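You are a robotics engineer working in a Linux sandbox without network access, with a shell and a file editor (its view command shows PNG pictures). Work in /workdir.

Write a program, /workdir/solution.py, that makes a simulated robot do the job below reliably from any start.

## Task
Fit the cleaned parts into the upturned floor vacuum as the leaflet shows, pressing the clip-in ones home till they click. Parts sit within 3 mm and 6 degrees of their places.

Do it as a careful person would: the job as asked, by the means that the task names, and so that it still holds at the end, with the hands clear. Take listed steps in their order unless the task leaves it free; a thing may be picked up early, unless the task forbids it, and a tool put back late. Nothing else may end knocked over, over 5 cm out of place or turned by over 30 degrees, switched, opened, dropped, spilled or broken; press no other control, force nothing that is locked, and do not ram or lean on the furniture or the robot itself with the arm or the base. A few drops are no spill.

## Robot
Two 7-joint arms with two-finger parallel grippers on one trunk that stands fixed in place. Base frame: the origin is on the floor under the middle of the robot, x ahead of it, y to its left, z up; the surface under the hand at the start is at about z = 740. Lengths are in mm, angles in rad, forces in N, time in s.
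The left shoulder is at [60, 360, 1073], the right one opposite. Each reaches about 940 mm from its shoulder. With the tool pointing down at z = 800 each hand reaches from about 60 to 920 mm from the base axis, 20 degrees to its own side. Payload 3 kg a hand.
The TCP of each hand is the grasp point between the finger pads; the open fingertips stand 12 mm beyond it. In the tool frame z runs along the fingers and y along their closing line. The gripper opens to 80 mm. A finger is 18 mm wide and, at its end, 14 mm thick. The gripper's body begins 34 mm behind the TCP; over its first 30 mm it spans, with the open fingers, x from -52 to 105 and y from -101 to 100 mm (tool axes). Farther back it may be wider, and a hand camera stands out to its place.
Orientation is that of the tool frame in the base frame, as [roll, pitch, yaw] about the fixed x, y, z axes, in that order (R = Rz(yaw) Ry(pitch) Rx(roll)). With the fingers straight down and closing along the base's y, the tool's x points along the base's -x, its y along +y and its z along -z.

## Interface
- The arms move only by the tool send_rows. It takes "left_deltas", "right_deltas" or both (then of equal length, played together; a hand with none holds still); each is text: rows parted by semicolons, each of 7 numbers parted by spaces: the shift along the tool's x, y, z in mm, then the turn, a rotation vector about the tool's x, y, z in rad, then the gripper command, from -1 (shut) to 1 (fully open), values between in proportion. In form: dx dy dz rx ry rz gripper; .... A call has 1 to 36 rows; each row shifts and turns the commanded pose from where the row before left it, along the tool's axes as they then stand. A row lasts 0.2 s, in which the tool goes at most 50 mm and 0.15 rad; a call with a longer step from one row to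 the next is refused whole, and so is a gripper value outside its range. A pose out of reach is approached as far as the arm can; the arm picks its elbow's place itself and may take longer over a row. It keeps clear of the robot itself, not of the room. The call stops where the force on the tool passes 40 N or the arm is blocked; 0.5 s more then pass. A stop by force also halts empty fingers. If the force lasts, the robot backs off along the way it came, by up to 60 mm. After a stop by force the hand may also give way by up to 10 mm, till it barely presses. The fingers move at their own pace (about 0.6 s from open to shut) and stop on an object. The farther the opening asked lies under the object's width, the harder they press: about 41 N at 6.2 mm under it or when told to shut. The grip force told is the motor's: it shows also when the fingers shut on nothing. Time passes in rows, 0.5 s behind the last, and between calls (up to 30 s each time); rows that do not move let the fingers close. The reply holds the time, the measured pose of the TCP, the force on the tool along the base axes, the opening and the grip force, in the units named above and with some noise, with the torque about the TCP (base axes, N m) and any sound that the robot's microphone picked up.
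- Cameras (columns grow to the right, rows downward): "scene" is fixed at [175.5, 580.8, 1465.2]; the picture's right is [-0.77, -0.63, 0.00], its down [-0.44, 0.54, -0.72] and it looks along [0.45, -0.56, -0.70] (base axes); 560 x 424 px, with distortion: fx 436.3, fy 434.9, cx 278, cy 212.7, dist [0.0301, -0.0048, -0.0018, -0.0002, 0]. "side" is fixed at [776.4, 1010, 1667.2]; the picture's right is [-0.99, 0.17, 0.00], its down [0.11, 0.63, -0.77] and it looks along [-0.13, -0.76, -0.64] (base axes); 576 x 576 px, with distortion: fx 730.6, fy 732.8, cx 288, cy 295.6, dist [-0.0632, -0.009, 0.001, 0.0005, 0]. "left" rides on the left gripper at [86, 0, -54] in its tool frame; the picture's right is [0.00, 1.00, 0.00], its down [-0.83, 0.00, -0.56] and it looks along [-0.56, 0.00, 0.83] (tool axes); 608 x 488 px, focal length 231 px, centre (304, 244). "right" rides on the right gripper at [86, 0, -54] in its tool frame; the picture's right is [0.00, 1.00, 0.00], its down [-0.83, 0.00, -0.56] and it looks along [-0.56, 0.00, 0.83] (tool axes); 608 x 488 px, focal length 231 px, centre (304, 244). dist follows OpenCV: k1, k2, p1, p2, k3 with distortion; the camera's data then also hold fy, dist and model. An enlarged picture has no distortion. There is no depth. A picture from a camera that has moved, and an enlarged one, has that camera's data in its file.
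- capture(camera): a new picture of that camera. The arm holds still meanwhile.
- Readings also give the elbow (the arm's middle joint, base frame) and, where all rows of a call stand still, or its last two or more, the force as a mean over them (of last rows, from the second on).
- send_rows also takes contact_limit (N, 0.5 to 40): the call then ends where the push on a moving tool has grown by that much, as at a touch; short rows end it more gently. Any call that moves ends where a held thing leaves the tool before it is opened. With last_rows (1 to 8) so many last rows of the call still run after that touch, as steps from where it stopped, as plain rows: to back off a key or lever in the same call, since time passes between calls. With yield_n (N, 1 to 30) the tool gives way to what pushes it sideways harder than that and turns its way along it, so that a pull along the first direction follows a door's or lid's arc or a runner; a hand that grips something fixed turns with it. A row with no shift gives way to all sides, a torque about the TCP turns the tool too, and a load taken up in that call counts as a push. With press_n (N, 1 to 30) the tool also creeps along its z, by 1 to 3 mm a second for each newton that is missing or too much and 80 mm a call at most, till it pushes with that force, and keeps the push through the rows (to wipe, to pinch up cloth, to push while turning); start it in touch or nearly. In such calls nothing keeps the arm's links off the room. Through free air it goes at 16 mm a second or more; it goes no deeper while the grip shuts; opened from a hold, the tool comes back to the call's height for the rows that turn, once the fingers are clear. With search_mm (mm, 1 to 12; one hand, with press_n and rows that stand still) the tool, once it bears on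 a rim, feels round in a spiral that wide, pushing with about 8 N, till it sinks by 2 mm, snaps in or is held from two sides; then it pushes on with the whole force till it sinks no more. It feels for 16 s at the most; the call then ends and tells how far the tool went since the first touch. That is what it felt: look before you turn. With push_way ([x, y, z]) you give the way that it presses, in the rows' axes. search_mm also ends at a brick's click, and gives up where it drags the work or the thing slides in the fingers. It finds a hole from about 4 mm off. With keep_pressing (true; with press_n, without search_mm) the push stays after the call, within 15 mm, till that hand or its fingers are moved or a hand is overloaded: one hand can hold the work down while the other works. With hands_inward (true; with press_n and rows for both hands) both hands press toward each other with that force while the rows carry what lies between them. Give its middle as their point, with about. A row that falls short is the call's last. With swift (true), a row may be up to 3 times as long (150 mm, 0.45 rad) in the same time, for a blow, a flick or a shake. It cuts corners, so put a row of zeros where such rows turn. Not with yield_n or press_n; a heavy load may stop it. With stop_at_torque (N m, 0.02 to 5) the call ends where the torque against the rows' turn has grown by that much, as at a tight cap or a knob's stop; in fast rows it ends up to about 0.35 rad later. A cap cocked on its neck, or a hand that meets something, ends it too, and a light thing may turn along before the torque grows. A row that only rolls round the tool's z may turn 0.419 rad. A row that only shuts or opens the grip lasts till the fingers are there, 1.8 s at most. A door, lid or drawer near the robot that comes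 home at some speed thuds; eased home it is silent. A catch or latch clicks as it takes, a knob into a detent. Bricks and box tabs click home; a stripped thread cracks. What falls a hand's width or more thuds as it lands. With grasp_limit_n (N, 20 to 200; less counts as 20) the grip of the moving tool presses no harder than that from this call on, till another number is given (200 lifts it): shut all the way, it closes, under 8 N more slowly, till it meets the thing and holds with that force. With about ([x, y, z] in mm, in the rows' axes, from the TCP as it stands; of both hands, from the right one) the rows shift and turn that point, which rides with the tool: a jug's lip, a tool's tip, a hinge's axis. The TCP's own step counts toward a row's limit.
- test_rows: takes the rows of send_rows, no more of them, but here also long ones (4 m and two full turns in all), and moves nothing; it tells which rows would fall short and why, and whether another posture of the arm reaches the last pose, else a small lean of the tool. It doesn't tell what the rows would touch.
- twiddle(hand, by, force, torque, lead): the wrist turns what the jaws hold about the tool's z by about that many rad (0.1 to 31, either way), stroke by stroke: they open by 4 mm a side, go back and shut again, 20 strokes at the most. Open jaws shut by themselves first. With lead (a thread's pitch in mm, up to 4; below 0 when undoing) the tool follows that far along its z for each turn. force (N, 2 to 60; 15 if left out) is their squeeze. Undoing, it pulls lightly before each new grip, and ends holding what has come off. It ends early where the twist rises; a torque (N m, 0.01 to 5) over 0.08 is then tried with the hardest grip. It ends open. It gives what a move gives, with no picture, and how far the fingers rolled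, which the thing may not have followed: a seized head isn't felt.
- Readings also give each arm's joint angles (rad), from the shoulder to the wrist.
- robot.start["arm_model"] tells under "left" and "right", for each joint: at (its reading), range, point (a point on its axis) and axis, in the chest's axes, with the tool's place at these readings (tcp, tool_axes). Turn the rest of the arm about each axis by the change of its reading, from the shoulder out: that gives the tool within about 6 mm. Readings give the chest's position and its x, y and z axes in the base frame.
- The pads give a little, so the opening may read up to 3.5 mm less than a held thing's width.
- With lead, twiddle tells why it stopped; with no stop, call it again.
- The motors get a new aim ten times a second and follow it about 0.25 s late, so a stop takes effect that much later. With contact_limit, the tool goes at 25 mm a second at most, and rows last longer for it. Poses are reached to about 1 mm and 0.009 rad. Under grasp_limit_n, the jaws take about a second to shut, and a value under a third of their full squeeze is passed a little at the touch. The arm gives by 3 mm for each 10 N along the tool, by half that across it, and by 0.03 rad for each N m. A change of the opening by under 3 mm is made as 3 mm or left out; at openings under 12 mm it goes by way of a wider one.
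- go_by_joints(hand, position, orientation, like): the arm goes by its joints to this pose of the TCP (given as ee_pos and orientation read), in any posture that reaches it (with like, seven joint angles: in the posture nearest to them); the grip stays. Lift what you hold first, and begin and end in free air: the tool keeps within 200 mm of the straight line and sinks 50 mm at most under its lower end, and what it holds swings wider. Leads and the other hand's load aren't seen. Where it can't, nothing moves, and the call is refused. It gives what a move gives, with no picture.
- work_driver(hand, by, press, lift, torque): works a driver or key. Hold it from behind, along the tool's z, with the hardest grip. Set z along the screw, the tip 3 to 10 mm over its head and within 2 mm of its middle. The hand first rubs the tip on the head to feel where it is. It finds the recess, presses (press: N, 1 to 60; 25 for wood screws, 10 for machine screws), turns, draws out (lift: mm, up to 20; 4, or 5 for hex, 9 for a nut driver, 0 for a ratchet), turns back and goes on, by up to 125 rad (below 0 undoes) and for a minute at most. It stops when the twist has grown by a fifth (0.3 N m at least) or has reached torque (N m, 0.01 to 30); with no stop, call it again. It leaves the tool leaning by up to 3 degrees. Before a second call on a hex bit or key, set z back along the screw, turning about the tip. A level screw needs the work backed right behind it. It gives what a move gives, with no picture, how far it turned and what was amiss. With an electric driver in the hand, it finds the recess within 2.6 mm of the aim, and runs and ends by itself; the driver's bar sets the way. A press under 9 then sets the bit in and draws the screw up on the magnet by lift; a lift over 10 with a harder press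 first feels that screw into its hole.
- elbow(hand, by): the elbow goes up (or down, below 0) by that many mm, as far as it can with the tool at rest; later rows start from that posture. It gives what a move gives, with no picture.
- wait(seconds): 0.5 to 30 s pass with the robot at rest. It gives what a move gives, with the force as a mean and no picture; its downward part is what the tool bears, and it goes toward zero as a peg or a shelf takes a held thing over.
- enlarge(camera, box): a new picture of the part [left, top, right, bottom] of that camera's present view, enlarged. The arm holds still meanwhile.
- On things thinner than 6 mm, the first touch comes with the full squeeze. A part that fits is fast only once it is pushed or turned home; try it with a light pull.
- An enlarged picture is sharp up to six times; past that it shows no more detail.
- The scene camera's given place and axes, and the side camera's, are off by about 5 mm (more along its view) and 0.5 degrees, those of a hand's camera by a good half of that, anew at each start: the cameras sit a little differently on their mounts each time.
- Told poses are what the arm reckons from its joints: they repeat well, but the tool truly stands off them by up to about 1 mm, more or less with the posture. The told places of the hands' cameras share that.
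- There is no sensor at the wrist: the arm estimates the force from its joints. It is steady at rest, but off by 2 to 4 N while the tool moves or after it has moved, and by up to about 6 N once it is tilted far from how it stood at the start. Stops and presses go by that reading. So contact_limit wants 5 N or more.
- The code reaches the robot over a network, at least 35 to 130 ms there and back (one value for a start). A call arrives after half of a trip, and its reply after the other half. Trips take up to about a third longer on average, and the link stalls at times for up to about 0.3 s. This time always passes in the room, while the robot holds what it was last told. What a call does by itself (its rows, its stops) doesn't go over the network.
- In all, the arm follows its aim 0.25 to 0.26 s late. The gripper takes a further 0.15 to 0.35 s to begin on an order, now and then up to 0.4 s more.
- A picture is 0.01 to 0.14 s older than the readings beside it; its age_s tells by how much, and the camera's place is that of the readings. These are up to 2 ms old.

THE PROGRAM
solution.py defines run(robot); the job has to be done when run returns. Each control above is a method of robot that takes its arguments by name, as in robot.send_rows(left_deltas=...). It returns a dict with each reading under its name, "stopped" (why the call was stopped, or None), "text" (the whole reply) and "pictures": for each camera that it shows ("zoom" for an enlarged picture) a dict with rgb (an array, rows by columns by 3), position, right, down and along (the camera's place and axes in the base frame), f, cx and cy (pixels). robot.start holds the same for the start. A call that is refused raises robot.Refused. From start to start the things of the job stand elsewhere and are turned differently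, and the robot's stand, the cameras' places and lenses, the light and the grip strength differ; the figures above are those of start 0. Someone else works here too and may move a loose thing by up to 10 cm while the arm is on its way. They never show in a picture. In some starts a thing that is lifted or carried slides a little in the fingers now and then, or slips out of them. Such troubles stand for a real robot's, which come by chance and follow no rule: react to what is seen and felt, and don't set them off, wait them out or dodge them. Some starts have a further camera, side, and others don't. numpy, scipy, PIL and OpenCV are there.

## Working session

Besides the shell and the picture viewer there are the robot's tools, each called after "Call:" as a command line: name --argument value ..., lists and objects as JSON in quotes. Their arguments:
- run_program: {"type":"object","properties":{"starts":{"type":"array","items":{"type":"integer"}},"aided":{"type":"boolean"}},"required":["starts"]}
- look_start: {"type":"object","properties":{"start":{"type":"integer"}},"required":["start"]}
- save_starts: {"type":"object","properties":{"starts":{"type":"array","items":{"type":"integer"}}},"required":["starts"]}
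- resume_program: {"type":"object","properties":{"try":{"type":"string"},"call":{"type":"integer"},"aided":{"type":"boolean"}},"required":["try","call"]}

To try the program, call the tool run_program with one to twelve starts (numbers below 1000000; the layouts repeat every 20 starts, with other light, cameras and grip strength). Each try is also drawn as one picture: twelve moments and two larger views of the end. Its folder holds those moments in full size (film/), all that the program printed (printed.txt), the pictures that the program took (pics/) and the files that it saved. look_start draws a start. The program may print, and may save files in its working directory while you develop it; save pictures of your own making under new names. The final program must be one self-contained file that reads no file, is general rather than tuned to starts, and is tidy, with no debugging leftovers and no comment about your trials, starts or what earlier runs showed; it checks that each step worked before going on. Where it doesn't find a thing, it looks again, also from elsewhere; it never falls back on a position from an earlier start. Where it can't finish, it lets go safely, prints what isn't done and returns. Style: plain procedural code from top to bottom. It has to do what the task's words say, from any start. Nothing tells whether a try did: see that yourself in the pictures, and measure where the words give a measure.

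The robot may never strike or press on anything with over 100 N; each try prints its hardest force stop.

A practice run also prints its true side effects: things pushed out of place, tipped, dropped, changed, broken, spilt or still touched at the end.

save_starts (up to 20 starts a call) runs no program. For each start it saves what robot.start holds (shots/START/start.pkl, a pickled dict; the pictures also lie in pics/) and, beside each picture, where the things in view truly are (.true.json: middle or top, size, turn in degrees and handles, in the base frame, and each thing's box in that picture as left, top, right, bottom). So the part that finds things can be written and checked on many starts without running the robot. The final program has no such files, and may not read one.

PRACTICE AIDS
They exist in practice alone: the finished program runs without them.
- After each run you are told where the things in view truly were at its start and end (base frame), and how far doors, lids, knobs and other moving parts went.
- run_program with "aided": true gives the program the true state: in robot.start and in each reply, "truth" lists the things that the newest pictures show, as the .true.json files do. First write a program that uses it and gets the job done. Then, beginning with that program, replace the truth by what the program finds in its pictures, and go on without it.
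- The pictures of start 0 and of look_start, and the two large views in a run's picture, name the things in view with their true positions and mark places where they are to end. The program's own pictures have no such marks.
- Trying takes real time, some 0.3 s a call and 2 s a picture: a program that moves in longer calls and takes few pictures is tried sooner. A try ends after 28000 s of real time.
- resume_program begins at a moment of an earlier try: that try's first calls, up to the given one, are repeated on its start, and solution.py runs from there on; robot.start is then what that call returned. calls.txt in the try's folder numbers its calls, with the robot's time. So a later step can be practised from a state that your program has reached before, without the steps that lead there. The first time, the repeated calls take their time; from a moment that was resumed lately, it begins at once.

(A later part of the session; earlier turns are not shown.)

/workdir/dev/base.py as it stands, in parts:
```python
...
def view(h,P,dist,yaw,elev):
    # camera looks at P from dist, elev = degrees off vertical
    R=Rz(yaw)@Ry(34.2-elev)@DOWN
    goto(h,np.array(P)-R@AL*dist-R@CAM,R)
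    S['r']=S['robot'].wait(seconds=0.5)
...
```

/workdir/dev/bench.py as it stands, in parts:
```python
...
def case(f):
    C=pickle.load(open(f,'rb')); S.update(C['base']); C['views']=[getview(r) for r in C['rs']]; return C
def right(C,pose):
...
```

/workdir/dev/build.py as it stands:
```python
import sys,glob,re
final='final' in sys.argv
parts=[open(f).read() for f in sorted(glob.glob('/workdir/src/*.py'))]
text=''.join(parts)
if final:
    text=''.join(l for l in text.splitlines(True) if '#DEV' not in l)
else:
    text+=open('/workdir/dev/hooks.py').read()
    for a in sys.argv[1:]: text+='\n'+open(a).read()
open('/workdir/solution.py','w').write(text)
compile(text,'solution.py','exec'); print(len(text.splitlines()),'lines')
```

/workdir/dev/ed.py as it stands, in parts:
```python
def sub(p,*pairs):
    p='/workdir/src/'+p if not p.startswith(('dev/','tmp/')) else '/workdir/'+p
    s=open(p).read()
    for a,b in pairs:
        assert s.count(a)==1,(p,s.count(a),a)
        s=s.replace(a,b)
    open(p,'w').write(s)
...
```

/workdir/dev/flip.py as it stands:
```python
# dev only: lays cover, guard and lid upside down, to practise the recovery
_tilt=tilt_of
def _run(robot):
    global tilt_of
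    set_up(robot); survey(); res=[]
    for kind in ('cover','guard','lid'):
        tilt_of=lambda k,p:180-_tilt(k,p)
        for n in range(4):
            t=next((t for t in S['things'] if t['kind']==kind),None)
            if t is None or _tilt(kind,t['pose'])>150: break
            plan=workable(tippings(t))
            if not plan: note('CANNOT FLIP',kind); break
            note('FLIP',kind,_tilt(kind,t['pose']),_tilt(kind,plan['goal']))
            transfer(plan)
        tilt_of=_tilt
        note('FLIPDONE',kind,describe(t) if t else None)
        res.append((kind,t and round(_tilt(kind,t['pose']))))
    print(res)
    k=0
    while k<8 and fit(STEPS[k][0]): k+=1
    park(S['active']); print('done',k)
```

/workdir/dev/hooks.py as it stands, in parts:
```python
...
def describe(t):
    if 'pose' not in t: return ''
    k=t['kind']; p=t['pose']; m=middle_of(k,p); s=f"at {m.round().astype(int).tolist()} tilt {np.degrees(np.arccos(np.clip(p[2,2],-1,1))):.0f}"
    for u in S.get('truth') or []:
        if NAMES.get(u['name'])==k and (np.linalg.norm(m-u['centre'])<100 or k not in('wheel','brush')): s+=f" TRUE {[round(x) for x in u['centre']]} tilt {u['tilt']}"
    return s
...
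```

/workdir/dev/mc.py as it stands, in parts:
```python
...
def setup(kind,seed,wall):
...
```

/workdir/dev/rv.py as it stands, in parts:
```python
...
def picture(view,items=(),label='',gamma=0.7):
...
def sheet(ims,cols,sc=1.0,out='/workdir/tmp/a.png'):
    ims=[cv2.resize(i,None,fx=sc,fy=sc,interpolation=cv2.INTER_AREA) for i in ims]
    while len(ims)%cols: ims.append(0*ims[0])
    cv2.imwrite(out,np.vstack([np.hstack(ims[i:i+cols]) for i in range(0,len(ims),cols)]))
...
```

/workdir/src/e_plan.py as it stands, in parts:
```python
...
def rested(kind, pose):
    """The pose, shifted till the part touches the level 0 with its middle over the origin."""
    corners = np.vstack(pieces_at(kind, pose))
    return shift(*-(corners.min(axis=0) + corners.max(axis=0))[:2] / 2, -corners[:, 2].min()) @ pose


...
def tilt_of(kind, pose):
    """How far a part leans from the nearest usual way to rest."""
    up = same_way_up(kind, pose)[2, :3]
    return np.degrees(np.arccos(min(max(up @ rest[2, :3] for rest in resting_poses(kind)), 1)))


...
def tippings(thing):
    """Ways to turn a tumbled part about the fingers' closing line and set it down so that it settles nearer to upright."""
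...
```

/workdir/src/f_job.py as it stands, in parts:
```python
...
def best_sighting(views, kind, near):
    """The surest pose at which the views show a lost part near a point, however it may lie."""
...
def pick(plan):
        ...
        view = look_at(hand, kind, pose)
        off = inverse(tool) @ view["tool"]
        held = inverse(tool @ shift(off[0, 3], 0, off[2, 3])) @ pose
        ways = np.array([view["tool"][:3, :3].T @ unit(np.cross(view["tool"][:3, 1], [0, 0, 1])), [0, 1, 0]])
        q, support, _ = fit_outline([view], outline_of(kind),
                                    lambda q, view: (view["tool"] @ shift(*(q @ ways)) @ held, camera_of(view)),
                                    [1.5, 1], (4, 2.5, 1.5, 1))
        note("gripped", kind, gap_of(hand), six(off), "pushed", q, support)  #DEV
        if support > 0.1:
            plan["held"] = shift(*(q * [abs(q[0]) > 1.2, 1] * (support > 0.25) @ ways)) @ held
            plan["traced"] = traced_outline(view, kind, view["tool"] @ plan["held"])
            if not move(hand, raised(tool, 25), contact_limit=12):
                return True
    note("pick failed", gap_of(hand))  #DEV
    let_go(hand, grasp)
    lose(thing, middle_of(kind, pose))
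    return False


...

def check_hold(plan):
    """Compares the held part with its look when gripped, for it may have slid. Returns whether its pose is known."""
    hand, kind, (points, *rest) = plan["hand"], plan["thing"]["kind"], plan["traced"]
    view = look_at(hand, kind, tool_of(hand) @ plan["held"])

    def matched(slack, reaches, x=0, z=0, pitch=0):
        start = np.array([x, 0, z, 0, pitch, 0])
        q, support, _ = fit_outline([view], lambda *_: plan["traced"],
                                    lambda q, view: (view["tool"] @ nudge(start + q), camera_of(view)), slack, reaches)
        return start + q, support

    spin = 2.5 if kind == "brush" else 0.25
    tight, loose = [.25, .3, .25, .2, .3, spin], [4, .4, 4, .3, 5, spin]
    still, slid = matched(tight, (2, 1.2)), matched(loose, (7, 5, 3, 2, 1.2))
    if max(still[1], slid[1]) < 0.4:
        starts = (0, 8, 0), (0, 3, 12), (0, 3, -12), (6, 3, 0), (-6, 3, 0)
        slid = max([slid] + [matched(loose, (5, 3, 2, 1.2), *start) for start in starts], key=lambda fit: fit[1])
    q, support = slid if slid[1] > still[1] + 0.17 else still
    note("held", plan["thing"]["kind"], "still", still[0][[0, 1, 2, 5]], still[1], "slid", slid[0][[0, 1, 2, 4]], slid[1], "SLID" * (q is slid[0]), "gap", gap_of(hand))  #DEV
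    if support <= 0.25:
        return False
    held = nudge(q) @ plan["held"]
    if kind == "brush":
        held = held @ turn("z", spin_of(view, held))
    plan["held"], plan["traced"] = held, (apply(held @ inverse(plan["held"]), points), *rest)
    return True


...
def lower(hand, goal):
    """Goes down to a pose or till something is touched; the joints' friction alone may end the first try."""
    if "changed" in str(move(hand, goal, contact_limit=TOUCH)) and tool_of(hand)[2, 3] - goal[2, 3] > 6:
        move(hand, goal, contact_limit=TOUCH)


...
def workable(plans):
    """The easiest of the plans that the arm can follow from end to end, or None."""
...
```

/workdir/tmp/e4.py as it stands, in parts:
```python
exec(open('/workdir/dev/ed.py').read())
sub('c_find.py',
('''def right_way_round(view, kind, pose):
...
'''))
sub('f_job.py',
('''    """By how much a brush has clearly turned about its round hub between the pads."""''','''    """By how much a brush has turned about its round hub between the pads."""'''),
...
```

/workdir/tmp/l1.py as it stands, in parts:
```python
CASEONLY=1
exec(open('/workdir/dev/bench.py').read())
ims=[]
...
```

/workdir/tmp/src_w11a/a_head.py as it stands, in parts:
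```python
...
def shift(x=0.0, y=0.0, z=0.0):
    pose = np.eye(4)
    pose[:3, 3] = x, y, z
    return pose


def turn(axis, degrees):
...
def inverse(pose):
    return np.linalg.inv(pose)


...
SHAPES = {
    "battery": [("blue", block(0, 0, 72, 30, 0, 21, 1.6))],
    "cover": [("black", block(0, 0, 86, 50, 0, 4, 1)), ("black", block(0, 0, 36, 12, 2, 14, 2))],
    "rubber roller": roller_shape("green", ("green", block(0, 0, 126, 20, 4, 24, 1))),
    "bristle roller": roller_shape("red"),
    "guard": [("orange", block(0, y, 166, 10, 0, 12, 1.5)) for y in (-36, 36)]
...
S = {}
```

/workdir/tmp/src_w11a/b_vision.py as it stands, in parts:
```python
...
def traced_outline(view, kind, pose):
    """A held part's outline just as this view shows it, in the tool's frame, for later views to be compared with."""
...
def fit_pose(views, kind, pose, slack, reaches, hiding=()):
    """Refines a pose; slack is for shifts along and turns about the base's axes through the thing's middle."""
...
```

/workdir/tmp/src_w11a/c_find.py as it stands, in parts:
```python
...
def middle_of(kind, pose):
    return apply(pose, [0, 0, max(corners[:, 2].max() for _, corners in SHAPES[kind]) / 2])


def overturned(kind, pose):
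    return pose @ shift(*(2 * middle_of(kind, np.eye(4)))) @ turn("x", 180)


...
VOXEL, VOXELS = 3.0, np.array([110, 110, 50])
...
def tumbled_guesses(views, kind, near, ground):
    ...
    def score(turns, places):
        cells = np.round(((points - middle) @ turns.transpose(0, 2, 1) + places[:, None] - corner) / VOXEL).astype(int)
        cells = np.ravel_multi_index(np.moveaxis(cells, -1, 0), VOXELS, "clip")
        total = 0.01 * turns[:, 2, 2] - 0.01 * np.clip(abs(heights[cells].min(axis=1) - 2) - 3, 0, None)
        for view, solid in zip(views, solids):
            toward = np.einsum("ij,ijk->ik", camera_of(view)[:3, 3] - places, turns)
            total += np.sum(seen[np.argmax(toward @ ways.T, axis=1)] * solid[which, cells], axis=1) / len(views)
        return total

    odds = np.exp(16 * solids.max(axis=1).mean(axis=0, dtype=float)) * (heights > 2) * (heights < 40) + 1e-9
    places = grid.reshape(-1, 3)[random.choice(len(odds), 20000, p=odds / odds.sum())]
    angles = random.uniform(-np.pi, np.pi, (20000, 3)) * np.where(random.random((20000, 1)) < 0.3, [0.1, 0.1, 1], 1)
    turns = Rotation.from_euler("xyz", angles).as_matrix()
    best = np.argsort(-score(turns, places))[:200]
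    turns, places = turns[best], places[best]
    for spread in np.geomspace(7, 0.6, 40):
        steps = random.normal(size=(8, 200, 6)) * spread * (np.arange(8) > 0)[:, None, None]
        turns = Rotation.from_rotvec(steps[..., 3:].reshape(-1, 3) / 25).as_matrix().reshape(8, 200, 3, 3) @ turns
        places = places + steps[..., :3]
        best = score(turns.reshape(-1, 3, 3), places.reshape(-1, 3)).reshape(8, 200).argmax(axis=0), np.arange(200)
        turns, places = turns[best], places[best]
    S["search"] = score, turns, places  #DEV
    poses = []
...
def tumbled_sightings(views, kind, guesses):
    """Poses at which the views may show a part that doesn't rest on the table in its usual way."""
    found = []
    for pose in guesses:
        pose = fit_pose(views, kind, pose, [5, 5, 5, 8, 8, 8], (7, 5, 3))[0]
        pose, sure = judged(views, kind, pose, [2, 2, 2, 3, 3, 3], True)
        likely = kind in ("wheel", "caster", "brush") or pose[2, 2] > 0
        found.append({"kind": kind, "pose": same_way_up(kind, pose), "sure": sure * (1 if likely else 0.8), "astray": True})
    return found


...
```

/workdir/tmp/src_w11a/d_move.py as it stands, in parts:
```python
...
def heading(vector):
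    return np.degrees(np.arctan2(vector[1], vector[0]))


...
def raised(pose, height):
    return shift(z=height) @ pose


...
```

```bash
cd /workdir; python3 - <<'E'
exec(open('dev/ed.py').read())
sub('c_find.py',('''        cells = np.ravel_multi_index(np.moveaxis(cells, -1, 0), VOXELS, "clip")
        total = 0.01 * turns[:, 2, 2] - 0.01 * np.clip(abs(heights[cells].min(axis=1) - 2) - 3, 0, None)
''','''        below, cells = VOXEL * cells[..., 2].clip(None, 0), np.ravel_multi_index(np.moveaxis(cells, -1, 0), VOXELS, "clip")
        total = 0.01 * turns[:, 2, 2] - 0.01 * np.clip(abs(np.min(heights[cells] + below, axis=1) - 2) - 3, 0, None)
'''),
('''    best = np.argsort(-score(turns, places))[:200]
''','''    if kind == "guard":
        # The guard is a frame, with nothing to be seen in its middle.
        places -= np.einsum("ijk,ik->ij", turns, random.choice(points, 20000) - middle)
    best = np.argsort(-score(turns, places))[:200]
'''),
('''    found = []
    for pose in guesses:
        pose = fit_pose(views, kind, pose, [5, 5, 5, 8, 8, 8], (7, 5, 3))[0]
''','''    found = []
    for pose in guesses + [overturned(kind, pose) for pose in guesses[:3] if kind in ("cover", "guard")]:
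        pose = fit_pose(views, kind, pose, [5, 5, 5, 8, 8, 8], (7, 5, 3))[0]
'''))
sub('f_job.py',('''        if support > 0.1:
            plan["held"] = shift(*(q * [abs(q[0]) > 1.2, 1] * (support > 0.25) @ ways)) @ held
            plan["traced"] = traced_outline(view, kind, view["tool"] @ plan["held"])
''','''        if support > 0.1 or "tip" in plan:
            plan["held"] = shift(*(q * [abs(q[0]) > 1.2, 1] * (support > 0.25) @ ways)) @ held
            plan["traced"] = support > 0.1 and traced_outline(view, kind, view["tool"] @ plan["held"])
'''),('''    check_hold(plan)
    tool = goal @ inverse(plan["held"])
    lower(hand, raised(tool, -0.5))''','''    if plan["traced"]:
        check_hold(plan)
    tool = goal @ inverse(plan["held"])
    lower(hand, raised(tool, -0.5))'''))
sub('dev/bench.py',("S.update(C['base']);","S.update(C['base']); S['last']={C['kind']:0};"))
E
export OMP_NUM_THREADS=1; time python3 dev/bench.py '' > tmp/bench_after.txt; cat tmp/bench_after.txt
```

```text
deck_brush: 180_1407(0) .41/.01; 180_1477(0) .46/.00; 181_1186(142) .48/.19; 181_1523(142) -/.30 X; 184_1192(0) .44/.00; 185_1507(0) .41/.31; 185_1587(3) .25/.18; 187_1191(171) .47/.24; 187_1227(180) .41/.23; 189_1312(0) .45/.01; 
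deck_caster: 180_1322(126) -/.09 X; 181_1024(61) .44/.27; 184_1025(90) .36/.23; 185_1383(73) .31/.20; 187_972(90) .35/.31; 189_1187(61) .37/.22; 
deck_guard: 205_781(180) .48/.46; 205_873(180) .48/.46; 
deck_wheel: 180_530(36) .30/.09; 181_526(88) .39/.13; 181_560(90) .39/.12; 183_477(21) .27/.25; 184_531(0) .24/.07; 184_912(61) .22/.10; 185_937(44) .20/.07; 187_537(0) .33/.12; 187_574(54) .37/.12; 187_864(64) .27/.10; 
none_caster: 183_1075(None) -/.04; 185_1301(None) -/.09; 189_941(None) -/.18; 
none_guard: 204_124(None) -/.06; 205_263(None) -/.02; 
none_wheel: 185_656(None) -/.43 X; 189_465(None) -/.39 X; 
table_brush: 181_1385(180) .74/.37; 183_1183(67) .37/.17; 183_1223(180) .75/.36; 183_1279(0) .75/.00; 183_1353(0) .51/.07; 184_1270(0) .75/.00; 187_1124(180) .67/.00; 187_1271(0) .71/.00; 189_1385(180) .80/.00; 189_1441(0) .80/.00; 
table_caster: 180_1237(90) .49/.40; 189_1044(90) .81/.55; 189_1097(90) .77/.17; 189_1140(90) .70/.40; 
table_cover: 185_141(0) .93/.56; 
table_guard: 203_113(0) .69/.35; 204_237(0) .65/.32; 205_1058(180) .64/.41; 205_111(0) .74/.33; 205_156(158) .46/.44; 
table_lid: 204_562(0) .73/.24; 
table_rubberroller: 185_215(0) .66/.02; 
table_wheel: 180_1034(136) -/.15 X; 180_1075(0) .62/.14; 180_1114(90) .63/.19; 180_430(0) .63/.27; 180_466(0) .52/.29; 180_659(90) .82/.18; 180_692(90) .89/.17; 180_782(90) .69/.21; 180_847(90) .87/.81; 181_443(90) .78/.24; 184_441(90) .85/.20; 185_1154(90) .89/.23; 185_500(90) .86/.16; 185_590(90) .62/.21; 185_852(90) .73/.24; 189_589(90) .83/.26; 189_748(90) .75/.25; 189_831(90) .75/.10; 
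ok 70 of 75 last t 6
real	5m25.224s
user	9m57.581s
sys	0m36.282s
```

```bash
cd /workdir; cat > tmp/b5.py <<'E'
CASEONLY=1
exec(open('/workdir/dev/bench.py').read())
C=case(_g.glob('/workdir/tmp/bench/none_wheel*189_465*')[0]); b=best_sighting(C['views'],'wheel',C['near']); print(C['near'],describe(b),'astray' in b)
print([(u['centre'],u['tilt']) for r in C['rs'] for u in r['truth'] if 'wheel' in u['name']])
sheet([picture(v,[('wheel',b['pose'],(0,255,0))]) for v in C['views']],2,0.7)
E
OMP_NUM_THREADS=1 python3 tmp/b5.py
```

```text
[504.2 191.8 779.7] at [576, 361, 755] tilt 90 True
[([578.0, 361.0, 755.0], 90), ([621.0, 296.0, 755.0], 90), ([578.0, 361.0, 755.0], 90), ([621.0, 296.0, 755.0], 90), ([578.0, 361.0, 755.0], 90), ([621.0, 296.0, 755.0], 90), ([578.0, 361.0, 755.0], 90), ([621.0, 296.0, 755.0], 90)]
```

View /workdir/tmp/a.png

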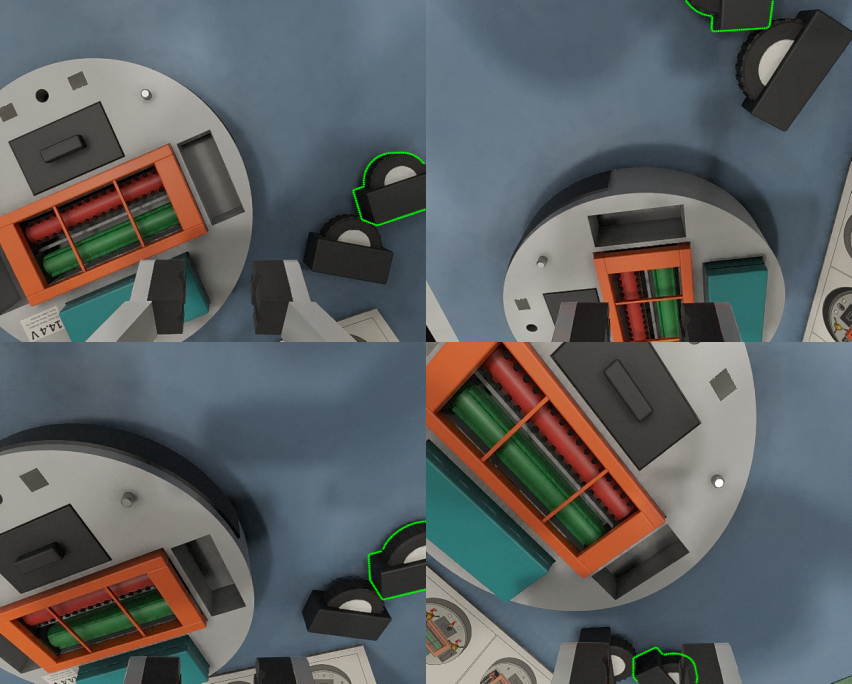

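```bash
cd /workdir; python3 dev/build.py dev/flip.py
```

```text
2051 lines
```

Call:
run_program --starts '[205,206,207,208]' --aided true

```text
start 205: the program ran to its end; ended at 1949 s after 1235 calls; force stops 1, the hardest at 40 N; side effects: none; picture: runs/045_start205/film.png
truly, at the start (base frame, mm): floor vacuum chassis middle [426.0, 106.0, 773.0], turned -168.0 degrees; bristle roller middle [411.0, 400.0, 754.0], turned -81.0 degrees; rubber roller middle [479.0, 367.0, 754.0], turned -90.0 degrees; battery pack middle [651.0, 48.0, 750.0], turned 6.0 degrees; dust cup middle [370.0, -161.0, 762.0], turned -65.0 degrees; pleated filter middle [523.0, -323.0, 757.0], turned 112.0 degrees; brush guard middle [624.0, 418.0, 746.0], turned 15.0 degrees; wheel unit middle [655.0, 145.0, 755.0], turned -141.0 degrees; wheel unit middle [789.0, 399.0, 755.0], turned 7.0 degrees; battery cover middle [615.0, -268.0, 747.0], turned -93.0 degrees; ball caster middle [794.0, -179.0, 752.0], turned 42.0 degrees; corner brush middle [668.0, -124.0, 748.0], turned -178.0 degrees; corner brush middle [714.0, -236.0, 748.0], turned 3.0 degrees; dust cup lid middle [525.0, -128.0, 746.0], turned 5.0 degrees; caster stand middle [499.0, -255.0, 749.0], turned -90.0 degrees; trigger head middle [477.0, -395.0, 772.0], turned 0.0 degrees
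truly, at the end (base frame, mm): floor vacuum chassis middle [426.0, 108.0, 773.0], turned -168.0 degrees; bristle roller middle [425.0, 115.0, 785.0], turned 12.0 degrees; rubber roller middle [431.0, 84.0, 785.0], turned -168.0 degrees; dust cup middle [444.0, 25.0, 784.0], turned -168.0 degrees; pleated filter middle [410.0, 17.0, 783.0], turned 12.0 degrees; brush guard middle [428.0, 100.0, 801.0], turned -168.0 degrees; wheel unit middle [674.0, 156.0, 755.0], turned -151.0 degrees; wheel unit middle [789.0, 399.0, 755.0], turned 7.0 degrees; battery cover middle [413.0, 170.0, 802.0], turned 12.0 degrees; ball caster middle [794.0, -179.0, 752.0], turned 42.0 degrees; corner brush middle [668.0, -124.0, 748.0], turned -178.0 degrees; corner brush middle [714.0, -236.0, 748.0], turned 3.0 degrees; dust cup lid middle [444.0, 25.0, 809.0], turned -168.0 degrees
[('cover', 0), ('guard', 155), ('lid', 180)]
done 8
calls 1235 t 1949 real 1741 MB 671 surveys 2 {'=====': 24, 'LOST': 13, 'felt': 1, 'SLID': 1, 'DRAG': 6, 'TIP': 8, 'again': 16, '] out of reach': 15, 'thud': 1, 'passed its limit': 1}

start 206: the program ran to its end; ended at 839 s after 526 calls; force stops 1, the hardest at 40 N; side effects: none; picture: runs/045_start206/film.png
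truly, at the start (base frame, mm): floor vacuum chassis middle [592.0, 93.0, 773.0], turned -91.0 degrees; bristle roller middle [408.0, 358.0, 754.0], turned 80.0 degrees; rubber roller middle [481.0, 346.0, 754.0], turned -88.0 degrees; battery pack middle [570.0, -136.0, 750.0], turned -78.0 degrees; dust cup middle [390.0, -141.0, 762.0], turned -166.0 degrees; pleated filter middle [379.0, -34.0, 757.0], turned -12.0 degrees; brush guard middle [603.0, 402.0, 746.0], turned -96.0 degrees; wheel unit middle [732.0, 429.0, 755.0], turned 159.0 degrees; wheel unit middle [668.0, 246.0, 755.0], turned -172.0 degrees; battery cover middle [602.0, -257.0, 747.0], turned 4.0 degrees; ball caster middle [368.0, -272.0, 752.0], turned 170.0 degrees; corner brush middle [660.0, -145.0, 748.0], turned -68.0 degrees; corner brush middle [819.0, -254.0, 748.0], turned -92.0 degrees; dust cup lid middle [501.0, -129.0, 746.0], turned -85.0 degrees; leaflet middle [843.0, 90.0, 873.0], turned -90.0 degrees; red label bottle middle [579.0, -400.0, 800.0], turned -90.0 degrees
truly, at the end (base frame, mm): floor vacuum chassis middle [591.0, 93.0, 773.0], turned -91.0 degrees; bristle roller middle [583.0, 93.0, 785.0], turned 89.0 degrees; rubber roller middle [616.0, 91.0, 785.0], turned -91.0 degrees; battery pack middle [527.0, 94.0, 784.0], turned -91.0 degrees; dust cup middle [676.0, 91.0, 784.0], turned -91.0 degrees; pleated filter middle [675.0, 56.0, 783.0], turned 88.0 degrees; brush guard middle [599.0, 93.0, 801.0], turned 89.0 degrees; wheel unit middle [732.0, 429.0, 755.0], turned 159.0 degrees; wheel unit middle [668.0, 246.0, 755.0], turned -172.0 degrees; battery cover middle [527.0, 94.0, 802.0], turned 89.0 degrees; ball caster middle [368.0, -272.0, 752.0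], turned 170.0 degrees; corner brush middle [660.0, -145.0, 748.0], turned -68.0 degrees; corner brush middle [819.0, -254.0, 748.0], turned -92.0 degrees; dust cup lid middle [676.0, 91.0, 809.0], turned -91.0 degrees
[('cover', 0), ('guard', 54), ('lid', 0)]
done 8
calls 526 t 839 real 726 MB 541 surveys 1 {'=====': 13, 'LOST': 1, 'pick failed': 1, 'felt': 1, 'SLID': 2, 'DRAG': 4, 'again': 3, 'passed its limit': 2}

start 207: the program ran to its end; ended at 1266 s after 748 calls; force stops 0; side effects: none; picture: runs/045_start207/film.png
truly, at the start (base frame, mm): floor vacuum chassis middle [470.0, -69.0, 773.0], turned 178.0 degrees; bristle roller middle [451.0, 203.0, 754.0], turned -77.0 degrees; rubber roller middle [365.0, 231.0, 754.0], turned 89.0 degrees; battery pack middle [569.0, -327.0, 750.0], turned -141.0 degrees; dust cup middle [424.0, -285.0, 762.0], turned -90.0 degrees; pleated filter middle [353.0, -289.0, 757.0], turned -68.0 degrees; brush guard middle [558.0, 245.0, 746.0], turned 82.0 degrees; wheel unit middle [818.0, 216.0, 755.0], turned -92.0 degrees; wheel unit middle [678.0, 123.0, 755.0], turned 153.0 degrees; battery cover middle [624.0, -436.0, 747.0], turned 81.0 degrees; ball caster middle [649.0, -284.0, 752.0], turned -79.0 degrees; corner brush middle [678.0, -199.0, 748.0], turned -10.0 degrees; corner brush middle [744.0, -397.0, 748.0], turned -15.0 degrees; dust cup lid middle [369.0, -420.0, 746.0], turned -42.0 degrees; caster stand middle [499.0, -405.0, 749.0], turned -90.0 degrees; trigger head middle [477.0, -545.0, 772.0], turned 0.0 degrees
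truly, at the end (base frame, mm): floor vacuum chassis middle [470.0, -71.0, 773.0], turned 177.0 degrees; bristle roller middle [471.0, -63.0, 785.0], turned -3.0 degrees; rubber roller middle [469.0, -95.0, 785.0], turned 177.0 degrees; battery pack middle [474.0, -7.0, 784.0], turned 177.0 degrees; dust cup middle [424.0, -285.0, 762.0], turned -90.0 degrees; pleated filter middle [353.0, -289.0, 757.0], turned -68.0 degrees; brush guard middle [655.0, -7.0, 746.0], turned 106.0 degrees; wheel unit middle [818.0, 216.0, 755.0], turned -92.0 degrees; wheel unit middle [678.0, 124.0, 755.0], turned 153.0 degrees; battery cover middle [473.0, -8.0, 802.0], turned -3.0 degrees; ball caster middle [649.0, -284.0, 752.0], turned -79.0 degrees; corner brush middle [678.0, -199.0, 748.0], turned -10.0 degrees; corner brush middle [744.0, -397.0, 748.0], turned -15.0 degrees; dust cup lid middle [369.0, -420.0, 746.0], turned -42.0 degrees; green label bottle middle [494.0, -630.0, 800.0], turned -90.0 degrees; trigger head middle [477.0, -545.0, 772.0], turned 0.0 degrees
[('cover', 0), ('guard', 97), ('lid', 0)]
done 4
calls 748 t 1266 real 1114 MB 647 surveys 2 {'=====': 21, 'LOST': 4, 'pick failed': 1, 'SLID': 2, 'DRAG': 16, 'again': 7}

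start 208: the program ran to its end; ended at 1400 s after 814 calls; force stops 0; side effects: fv guard on the floor; picture: runs/045_start208/film.png
truly, at the start (base frame, mm): floor vacuum chassis middle [567.0, -52.0, 773.0], turned -95.0 degrees; bristle roller middle [410.0, 229.0, 754.0], turned -63.0 degrees; rubber roller middle [497.0, 185.0, 754.0], turned -93.0 degrees; battery pack middle [571.0, -287.0, 750.0], turned -91.0 degrees; dust cup middle [432.0, -287.0, 762.0], turned -84.0 degrees; pleated filter middle [403.0, -398.0, 757.0], turned 42.0 degrees; brush guard middle [573.0, 243.0, 746.0], turned -89.0 degrees; wheel unit middle [673.0, 234.0, 755.0], turned -13.0 degrees; wheel unit middle [814.0, 207.0, 755.0], turned 3.0 degrees; battery cover middle [600.0, -400.0, 747.0], turned -90.0 degrees; ball caster middle [346.0, -265.0, 752.0], turned 23.0 degrees; corner brush middle [671.0, -279.0, 748.0], turned -82.0 degrees; corner brush middle [694.0, -431.0, 748.0], turned -69.0 degrees; dust cup lid middle [512.0, -292.0, 746.0], turned -88.0 degrees; caster stand middle [499.0, -405.0, 749.0], turned -90.0 degrees; trigger head middle [477.0, -545.0, 772.0], turned 0.0 degrees
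truly, at the end (base frame, mm): floor vacuum chassis middle [566.0, -52.0, 773.0], turned -95.0 degrees; bristle roller middle [559.0, -50.0, 785.0], turned -95.0 degrees; rubber roller middle [591.0, -54.0, 785.0], turned -95.0 degrees; dust cup middle [432.0, -287.0, 762.0], turned -84.0 degrees; pleated filter middle [403.0, -398.0, 757.0], turned 42.0 degrees; brush guard middle [244.0, 111.0, 40.0], turned -176.0 degrees; wheel unit middle [674.0, 236.0, 755.0], turned -44.0 degrees; wheel unit middle [814.0, 207.0, 755.0], turned 3.0 degrees; battery cover middle [503.0, -46.0, 802.0], turned -95.0 degrees; ball caster middle [346.0, -265.0, 752.0], turned 23.0 degrees; corner brush middle [671.0, -279.0, 748.0], turned -82.0 degrees; corner brush middle [694.0, -431.0, 748.0], turned -69.0 degrees; dust cup lid middle [512.0, -292.0, 746.0], turned -88.0 degrees; green label bottle middle [494.0, -630.0, 800.0], turned -90.0 degrees; trigger head middle [477.0, -545.0, 772.0], turned 0.0 degrees
[('cover', 0), ('guard', 156), ('lid', 0)]
done 4
calls 814 t 1400 real 1242 MB 684 surveys 5 {'=====': 9, 'LOST': 6, 'NO PLAN': 4, 'DRAG': 1, 'TIP': 4, 'again': 14, 'MISSING': 4, 'thud': 1}
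```

```bash
cd /workdir; for s in 207 206; do echo "## $s"; grep -E "FLIP|LOST|again|=====|dragged|NO PLAN|pick failed|NOT HOME|last look (guard)" runs/045_start$s/log.txt | cut -c1-170 | head -60; done
```

```text
## 207
[70 t91] CANNOT FLIP cover
[70 t91] FLIPDONE cover at [623, -437, 747] tilt 0 TRUE [624, -436, 747] tilt 0
[75 t128] FLIP guard 0.0 97.0
[82 t141] last look guard [0.5,0,0.0] 0.05 0.6
[100 t173] LOST guard [586,260.6,823.3]
[119 t203] again guard 4 [(0.7, False), (0.57, True), (0.57, True)] at [633, 325, 746] tilt 0 TRUE [633, 326, 746] tilt 0
[121 t203] FLIP guard 0.0 90.0
[128 t232] last look guard [0.1,-0.1,0.0] 0.08 0.49
[146 t261] LOST guard [585.5,258.6,822.9]
[161 t281] again guard 4 [(0.66, False), (0.54, True), (0.54, True)] at [579, 310, 746] tilt 0 TRUE [579, 311, 746] tilt 0
[166 t300] FLIP guard 0.0 97.0
[174 t315] last look guard [0.6,-0.3,0.0] 0.03 0.68
[200 t357] LOST guard [583.2,308.9,797.7]
[219 t390] again guard 4 [(0.74, False), (0.6, True), (0.6, True)] at [608, 308, 746] tilt 0 TRUE [608, 309, 746] tilt 0
[224 t410] FLIP guard 0.0 97.0
[231 t422] last look guard [0.3,0.3,0.0] 0.04 0.69
[250 t453] LOST guard [671.2,288,823.6]
[268 t485] again guard 4 [(0.09, True), (0.08, True), (0.07, True)] at [624, 483, 776] tilt 75 TRUE [640, -12, 746] tilt 180
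[283 t511] again guard 4 [(0.06, True), (0.06, True), (0.06, True)] at [630, 560, 780] tilt 102 TRUE [640, -12, 746] tilt 180
[283 t511] FLIPDONE guard at [672, 288, 823] tilt 97 TRUE [640, -12, 746] tilt 180
[283 t511] CANNOT FLIP lid
[283 t511] FLIPDONE lid at [368, -420, 746] tilt 0 TRUE [369, -420, 746] tilt 0
[341 t620] again guard 4 [(0.6, False), (0.4, True), (0.4, True)] at [640, -13, 746] tilt 180 TRUE [640, -12, 746] tilt 180
[343 t620] ===== battery right [1.8,0,24.9,0,15,0.0] [472,-5.7,773.2] True 3.9  
[376 t673] ===== cover right [1.8,0,19.7,0,15,0.0] [471.8,-5.8,794.6] True 4.03  
[409 t714] ===== rubber roller right [45,0,21.5,0,0,0.0] [468.2,-94,770.5] True 4.1  
[421 t731] pick failed 0.0
[448 t768] again rubber roller 4 [(0.85, False), (0.66, True), (0.66, True)] at [366, 229, 754] tilt 0 TRUE [366, 229, 754] tilt 0
[455 t781] ===== rubber roller right [-45,0,21.5,0,0,0.0] [468.2,-94,770.5] True 4.62  
[505 t844] ===== bristle roller right [-45,0,21.5,0,0,0.0] [469.8,-61.5,770.4] True 4.13  
[550 t910] ===== guard left [0,36,-12,-141.7,-110.9,0] [655.1,-39.3,751.8] False 52.9 DRAG 
[555 t919] last look guard [-0.3,-0.1,0.0] 0.07 0.65
[560 t928] dragged [15,-26,0.0] [14.9,-25.6,0.0] None
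[563 t929] ===== guard left [0,36,-12,-126,-128.6,0] [649.6,-9.9,751.9] False 52.59 DRAG 
[567 t938] last look guard [-2.1,3.4,0.1] 0.08 0.74
[572 t947] dragged [-5.2,29.5,0.0] [-4.2,28.3,0.2] None
[575 t948] ===== guard left [0,36,-12,-110.9,141.7,0.0] [652.7,-36.1,751.9] False 52.99 DRAG 
[580 t963] last look guard [1.1,-1.4,0.0] 0.04 0.72
[585 t972] dragged [5.2,-29.5,0.0] [5.6,-28.6,0.1] None
[588 t973] ===== guard left [0,36,-12,-108.2,-143.9,0] [648.6,-7.9,752.0] False 52.75 DRAG 
[592 t986] last look guard [0.3,1.3,0.0] 0.06 0.72
[597 t995] dragged [-5.2,29.5,0.0] [-4.2,28.5,-0.2] None
[600 t996] ===== guard left [0,36,-12,-141.8,-110.9,0] [654.1,-36.1,752.0] False 52.9 DRAG 
[604 t1006] last look guard [0.8,-0.7,0.0] 0.02 0.72
[609 t1014] dragged [5.2,-29.5,0.0] [5.4,-29.1,-0.1] None
[612 t1016] ===== guard left [0,36,-12,-108.2,-143.9,0] [639.9,-10.9,752.1] False 53.63 DRAG 
[616 t1025] last look guard [-0.3,0.8,0.0] 0.01 0.73
[621 t1034] dragged [-15,26,0.0] [-14.3,23.9,-0.2] None
[624 t1035] ===== guard left [0,36,-12,-111,141.7,0.0] [654.6,-36.1,752.1] False 52.9 DRAG 
[628 t1050] last look guard [0.8,-1.7,0.0] 0.1 0.72
[633 t1059] dragged [15,-26,0.0] [15.3,-25.7,0] None
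[636 t1060] ===== guard left [0,36,-12,-108.1,-143.9,0] [650.2,-8.3,752.1] False 52.59 DRAG 
[640 t1072] last look guard [-0.3,1.6,0.0] 0.1 0.72
[645 t1080] dragged [-5.2,29.5,0.0] [-3.8,28,-0.3] None
[648 t1082] ===== guard left [0,36,-12,-110.9,141.7,0.0] [655.1,-36.2,752.1] False 52.9 DRAG 
[652 t1095] last look guard [0.8,-1.9,0.0] 0.16 0.71
[657 t1104] dragged [5.2,-29.5,0.0] [5.8,-29.2,-0.7] None
[660 t1105] ===== guard left [0,36,-12,67,167,0.0] [650.6,-8.6,752.2] False 52.59 DRAG 
[664 t1116] last look guard [0,2.6,0.0] 0.06 0.78
[669 t1125] dragged [-5.2,29.5,0.0] [-4,27.4,-0.5] None
## 206
[77 t137] CANNOT FLIP cover
[77 t137] FLIPDONE cover at [602, -257, 746] tilt 0 TRUE [602, -257, 747] tilt 0
[81 t146] FLIP guard 0.0 97.0
[88 t158] last look guard [-0.9,-0.6,0] 0.06 0.63
[106 t186] LOST guard [563.8,295.8,822.7]
[121 t210] again guard 4 [(0.68, True), (0.68, True), (0.68, True)] at [527, 233, 775] tilt 54 TRUE [526, 232, 776] tilt 54
[121 t210] CANNOT FLIP guard
[121 t210] FLIPDONE guard at [527, 233, 775] tilt 54 TRUE [526, 232, 776] tilt 54
[121 t210] CANNOT FLIP lid
[121 t210] FLIPDONE lid at [502, -129, 746] tilt 0 TRUE [501, -129, 746] tilt 0
[123 t210] ===== battery left [-1.8,0,24.9,-23.5,0,178.5] [528.5,95,772.7] True 4.29  
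[162 t273] ===== cover right [0,-1.8,19.7,11.8,11.8,-89.4] [528.2,94.9,794.2] True 2.76  
[202 t328] ===== rubber roller left [46.8,0,23.4,0,15,0.0] [616.2,93.4,770.7] True 6.33  
[211 t341] pick failed 36.0
[232 t380] again rubber roller 4 [(0.84, False), (0.66, True), (0.66, True)] at [508, 412, 753] tilt 0 TRUE [507, 412, 754] tilt 0
[234 t380] ===== rubber roller left [-46.8,0,23.4,-23.5,0,178.5] [616.2,93.4,770.7] True 5.65  
[281 t449] ===== bristle roller right [-45,0,21.5,0,0,0.0] [584,93.9,770.3] True 4.7  
[332 t520] ===== guard left [-81.8,50.3,18.2,-6.5,77.8,153.2] [579.8,315.8,771.6] False 52.08 DRAG 
[336 t526] last look guard [-0.1,-2.2,0.0] 3.37 0.69
[338 t526] ===== guard left [-81.8,50.3,18.2,-52,-17,-33.0] [547.1,325.5,771.6] False 52.06 DRAG 
[342 t541] last look guard [-0.4,0.2,0] 0.04 0.69
[348 t554] dragged [17.4,98.5,0.0] [13.6,76.1,-71.2] stopped in row 21 (left hand): the force on the tool passed its limit at 40 N (the readings are from after the stop);
[351 t555] ===== guard left [-81.8,50.3,18.2,-21.6,66.4,130.9] [576.7,325.7,771.6] False 48.53 DRAG 
[355 t569] last look guard [-2.7,-2.6,0.0] 0.48 -0.0
[370 t588] again guard 4 [(0.78, False), (0.61, True), (0.61, True)] at [507, 256, 745] tilt 0 TRUE [506, 255, 746] tilt 0
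[372 t588] ===== guard left [25.8,-4.1,24.7,-15.5,-9.2,-117.5] [524.3,354.6,739.3] False -5.94 DRAG 
[376 t614] last look guard [-0.2,0.3,0.0] 0.01 0.56
[381 t626] dragged [17.4,98.5,0.0] [17.7,97.1,-0.9] None
[384 t627] ===== guard left [1.8,36,17.9,0,15,0.0] [600.4,93.7,794.1] True 1.07  
[388 t635] last look guard [0.3,-1.2,0.0] 2.42 0.64
[419 t673] ===== cup left [13.6,0,42,0,0,90.0] [676.7,91.4,761.9] True 4.07  
[449 t715] ===== filter left [0,1.8,38.9,-11.8,11.8,89.4] [675.9,55.7,764.5] True 4.53  
[482 t757] ===== lid left [-1.8,0,19.7,-23.5,0,178.5] [676.7,91.7,801.1] True 1.34  
```

```bash
cd /workdir; for s in 208 205; do echo "## $s"; grep -E "FLIP|LOST|=====|thud|dragged|NO PLAN|pick failed|NOT HOME|again" runs/045_start$s/log.txt | sed 's/\[(.*)\] at/at/' | cut -c1-150 | head -66; done
```

```text
## 208
[71 t97] CANNOT FLIP cover
[71 t97] FLIPDONE cover at [599, -399, 747] tilt 0 TRUE [600, -400, 747] tilt 0
[73 t97] FLIP guard 0.0 97.0
[99 t172] LOST guard [580,158.2,823.3]
[114 t194] again guard 4 at [638, 119, 746] tilt 0 TRUE [638, 118, 746] tilt 0
[119 t214] FLIP guard 0.0 97.0
[146 t260] LOST guard [579,293.9,823.0]
[165 t289] again guard 4 at [612, 189, 762] tilt 156 TRUE [612, 189, 763] tilt 155
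[165 t289] FLIPDONE guard at [612, 189, 762] tilt 156 TRUE [612, 189, 763] tilt 155
[165 t289] CANNOT FLIP lid
[165 t289] FLIPDONE lid at [510, -291, 746] tilt 0 TRUE [512, -292, 746] tilt 0
[169 t306] ===== battery right [0,0,27.2,0,0,0.0] [502.3,-45.3,773.4] True 12.08  
[199 t346] ===== cover right [0,-3.5,20.7,23.5,23.5,-87.8] [502,-45.5,795.0] True 5.01  
[235 t393] ===== rubber roller right [-43.2,0,23.4,0,15,0.0] [590.4,-52.9,771.3] True 4.77  
[274 t445] ===== bristle roller right [45,0,21.5,0,0,0.0] [557.5,-50.2,770.7] True 3.94  
[316 t499] ===== guard right [-4.3,-36,-3,0,-142,0.0] [548.7,284,831.8] False 112.45  TIP
[342 t544] LOST guard [548.5,290.1,832.5]
[362 t576] again guard 4 at [531, 332, 746] tilt 180 TRUE [531, 332, 746] tilt 180
[364 t576] ===== guard left [-0.3,33.2,-14.1,94.8,-105.2,39.3] [513.5,233.9,751.9] False 56.79 DRAG 
[378 t622] dragged [-17.4,-98.5,0.0] [-17.9,-98.5,1.5] None
[383 t636] ===== guard right [60.9,-36,-9.4,161.1,0,80.3] [556.3,288.8,817.3] False 96.0  TIP
[409 t682] LOST guard [553.8,294.2,819.9]
[428 t711] again guard 4 at [543, 294, 746] tilt 180
[430 t711] ===== guard left [-60.9,-36,-9.4,0,-127,0.0] [495.6,242.3,817.3] False 99.18  TIP
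[455 t771] LOST guard [490.8,242.8,819.8]
[470 t795] again guard 4 at [406, 228, 746] tilt 180 TRUE [407, 227, 746] tilt 180
[472 t795] ===== guard left [4.3,-36,-10,170.2,0,58.6] [366,162,822.0] False 100.02  TIP
[496 t852] LOST guard [366.5,155.8,823.0]
[498 t854]     {}  {'heard': 'thud, thud'} p [398.8,161.5,895.1] F [-2,0.1,0.0] gap 15.6
[513 t876] again guard 4 at [596, 12, 862] tilt 40 TRUE [237, 112, 42] tilt 24
[569 t969] again guard 4 at [358, -322, 748] tilt 0 TRUE [238, 112, 41] tilt 24
[588 t1004] again guard 4 at [604, -4, 866] tilt 40 TRUE [239, 112, 41] tilt 24
[588 t1004] NO PLAN guard
[643 t1099] again guard 4 at [331, -297, 747] tilt 0 TRUE [240, 112, 41] tilt 23
[662 t1134] again guard 4 at [612, -30, 850] tilt 29 TRUE [240, 111, 41] tilt 23
[662 t1134] NO PLAN guard
[717 t1223] again guard 4 at [349, -282, 749] tilt 0 TRUE [241, 111, 41] tilt 23
[736 t1258] again guard 4 at [566, -10, 856] tilt 33 TRUE [242, 111, 40] tilt 23
[736 t1258] NO PLAN guard
[792 t1352] again guard 4 at [346, -271, 750] tilt 0 TRUE [243, 111, 40] tilt 23
[811 t1387] again guard 4 at [587, -49, 855] tilt 32 TRUE [244, 111, 40] tilt 23
[811 t1387] NO PLAN guard
## 205
[72 t93] CANNOT FLIP cover
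[72 t93] FLIPDONE cover at [614, -267, 748] tilt 0 TRUE [615, -268, 747] tilt 0
[74 t93] FLIP guard 0.0 97.0
[95 t152] LOST guard [655.1,369.9,903.6]
[110 t172] again guard 4 at [666, 318, 747] tilt 0 TRUE [667, 317, 746] tilt 0
[112 t172] FLIP guard 0.0 97.0
[139 t227] LOST guard [625.5,376.2,823.2]
[154 t248] again guard 4 at [559, 431, 762] tilt 9 TRUE [560, 430, 760] tilt 9
[156 t248] FLIP guard 9.1 88.69
[180 t298] LOST guard [615.8,310.1,827.2]
[195 t319] again guard 4 at [638, 213, 765] tilt 155 TRUE [639, 211, 763] tilt 155
[195 t319] FLIPDONE guard at [638, 213, 765] tilt 155 TRUE [639, 211, 763] tilt 155
[200 t336] FLIP lid 0.0 110.0
[226 t378] LOST lid [521.7,-123.5,798.9]
[241 t401] again lid 4 at [561, -141, 747] tilt 180
[241 t401] FLIPDONE lid at [561, -141, 747] tilt 180
[243 t401] ===== battery right [0,0,23,0,0,180.0] [412.3,169.8,774.2] True 3.34  
[276 t446] ===== cover right [-1.8,0,19.7,-23.5,0,178.5] [412.1,169.4,795.6] True 1.34  
[314 t505] ===== rubber roller left [-46.8,0,23.4,-23.5,0,178.5] [430.5,83.3,771.4] True 6.13  
[330 t527] LOST rubber roller [477.9,367.9,832.1]
[346 t558] again rubber roller 4 at [498, 367, 755] tilt 0
[348 t558] ===== rubber roller left [-43.2,0,23.4,0,15,0.0] [430.5,83.3,771.4] True 5.55  
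[390 t616] ===== bristle roller left [-46.8,0,23.4,-23.5,0,178.5] [424,115.5,771.6] True 6.17  
[435 t681] ===== guard right [-81.8,45.2,-10.5,-152,32.3,7.5] [664.5,224.9,770.1] False 55.54 DRAG 
[448 t698] dragged [28.2,10.3,0.0] [28.4,11.2,-27.9] None
[453 t713] ===== guard left [-81.8,45.2,-10.5,-52.4,160.5,35.7] [669.3,253,770.1] False 54.31 DRAG 
[473 t746] again guard 4 at [652, 227, 763] tilt 24
[475 t746] ===== guard left [-1.8,36,17.9,-23.5,0,178.5] [427.4,99.5,795.4] True 7.23  
[484 t765] ===== guard left [-4.3,-36,-3,0,-142,0.0] [521.1,384.1,832.8] False 111.98  TIP
[505 t808] LOST guard [521.2,390.2,834.8]
[520 t834] again guard 4 at [443, 428, 747] tilt 180
[522 t834] ===== guard left [-0.1,-36.9,-14.4,-118.3,-103.5,-31.7] [413.2,375.6,752.8] False 52.01 DRAG 
[534 t876] dragged [-30,-52,0.0] [-29.3,-52.1,1.1] None
[577 t896] ===== guard left [-4.6,-35.4,-13.7,177.1,-11.8,23.3] [443.5,375.7,752.8] False 49.37 DRAG 
[586 t910] dragged [30,0,0.0] [29.3,0.6,1.3] None
[653 t931] ===== guard left [-4.3,-34.2,-13.7,172.3,-34.2,22.7] [474.5,377,752.9] False 49.18 DRAG 
[662 t946] dragged [30,0,0.0] [29.7,-0.5,1.0] None
[665 t947] ===== guard left [60.9,-36,-9.4,161.1,0,80.3] [524.5,383.4,818.1] False 100.26  TIP
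[689 t990] LOST guard [519.9,380.4,820.7]
[704 t1013] again guard 4 at [500, 309, 776] tilt 160
[706 t1013] ===== guard left [-60.9,-36,-9.4,0,-127,0.0] [606.6,335.2,817.9] False 96.99  TIP
[730 t1067] LOST guard [601.6,331.8,820.3]
[745 t1090] again guard 4 at [528, 311, 747] tilt 180
[747 t1090] ===== guard left [4.3,-36,-10,170.2,0,58.6] [623.2,321,822.8] False 102.69  TIP
[772 t1143] LOST guard [620.6,315.8,824.8]
[787 t1166] again guard 4 at [544, 291, 747] tilt 180
[789 t1166] ===== guard left [1.9,-40.2,-13.7,-90.3,-140.5,-11.9] [638,325.3,752.8] False 52.51 DRAG 
[798 t1203] dragged [94,34.2,0.0] [94.6,34.9,1.3] None
[801 t1204] ===== guard left [-4.3,-36,-10,0,-142,0.0] [603.9,343,822.8] False 107.76  TIP
[825 t1247] LOST guard [598.3,342.5,825.1]
[840 t1271] again guard 4 at [518, 325, 747] tilt 180
[842 t1271] ===== guard left [4.2,-36,-10,0,143,0] [530.6,370.2,822.8] False 103.65  TIP
[868 t1327] LOST guard [532.3,376.6,822.7]
[884 t1349] again guard 4 at [440, 453, 747] tilt 180
[902 t1399] again guard 4 at [440, 453, 747] tilt 180
[904 t1399] ===== guard left [-4.3,-36,-10,0,-142,0.0] [517.4,390.6,822.8] False 105.19  TIP
[931 t1477] LOST guard [520.3,396.4,824.0]
[958 t1489]     {}  {'heard': 'thud'} p [462.9,458.2,1046.1] F [-1.1,-1.8,-0.4] gap 15.5
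[979 t1523] again guard 4 at [474, 535, 782] tilt 67
[1037 t1628] again guard 4 at [683, 300, 747] tilt 0
[1039 t1628] ===== guard left [0,36,16,0,0,180.0] [426.9,100.3,795.3] True 1.12  
[1076 t1692] ===== cup left [13.6,0,42,0,0,90.0] [443.3,25.1,762.5] True 4.72  
[1108 t1735] ===== filter left [1.8,0,38.9,23.5,0,178.5] [408.2,17.2,764.9] True 5.97  
[1147 t1793] ===== lid right [-5.6,0,-4.8,0,-127,0.0] [525.6,-128.1,793.9] False 92.78  TIP
[1172 t1834] LOST lid [522.8,-123.6,797.0]
[1187 t1857] again lid 4 at [539, -144, 747] tilt 0 TRUE [539, -145, 746] tilt 0
```

```bash
cd /workdir; cat dev/ud.py; cat > tmp/b6.py <<'E'
MCONLY=1
exec(open('/workdir/dev/mc.py').read())
G0=list(SHAPES['guard'])
def one6(seed):
    t,rng=setup('guard',seed,''); c=middle_of('guard',t['pose'])
    t['pose']=shift(*c[:2],S['table'])@turn('z',heading(t['pose'][:3,0]) if abs(t['pose'][2,0])<.5 else 0)@rested('guard',turn('x',180)); t.pop('astray',None)
    out=[]
    for first in (0,2,3):
        SHAPES['guard']=[G0[first]]+[g for i,g in enumerate(G0) if i!=first]
        p=workable(tippings(t)); out.append(p and (round(tilt_of('guard',p['goal'])),round(p['cost'])))
    SHAPES['guard']=G0
    return seed,out
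with mp.Pool(2) as P:
    for r in P.imap(one6,range(10)): print(r)
E
OMP_NUM_THREADS=1 python3 tmp/b6.py
```

```text
# offline: upside-down flat parts
MCONLY=1
exec(open('/workdir/dev/mc.py').read())
_setup=setup
def setup(kind,seed,wall):
    t,rng=_setup(kind,seed,'')
    for _ in range(50):
        p=shift(*middle_of(kind,t['pose']))@turn('z',rng.uniform(0,360))@turn('x',180+0)
        p=settle(kind,p,rng)
        if headroom(height_maps(t)['body'],apply(p,outline_points(kind)*.8+.2*com(kind)))>-2: break
    t['pose']=p; t['astray']=True
    return t,rng
with mp.Pool(2) as P:
    for kind in sys.argv[1].split(','):
        t0=time.time(); r=P.map(one,[(kind,int(sys.argv[3])+i,'') for i in range(int(sys.argv[2]))],1)
        print(kind,sum(ok for ok,_ in r),'/',len(r),f'{time.time()-t0:.0f}s','; '.join(s for ok,s in r),flush=True)
(0, [None, (83, 108), (90, 115)])
(1, [(83, 107), None, None])
(2, [None, None, None])
(3, [(70, 100), None, (90, 116)])
(4, [None, (83, 106), (90, 114)])
(5, [(70, 101), None, (90, 117)])
(6, [(83, 104), None, (83, 105)])
(7, [(83, 102), (83, 104), (83, 104)])
(8, [(83, 103), None, (90, 117)])
(9, [(70, 96), (90, 113), None])
```

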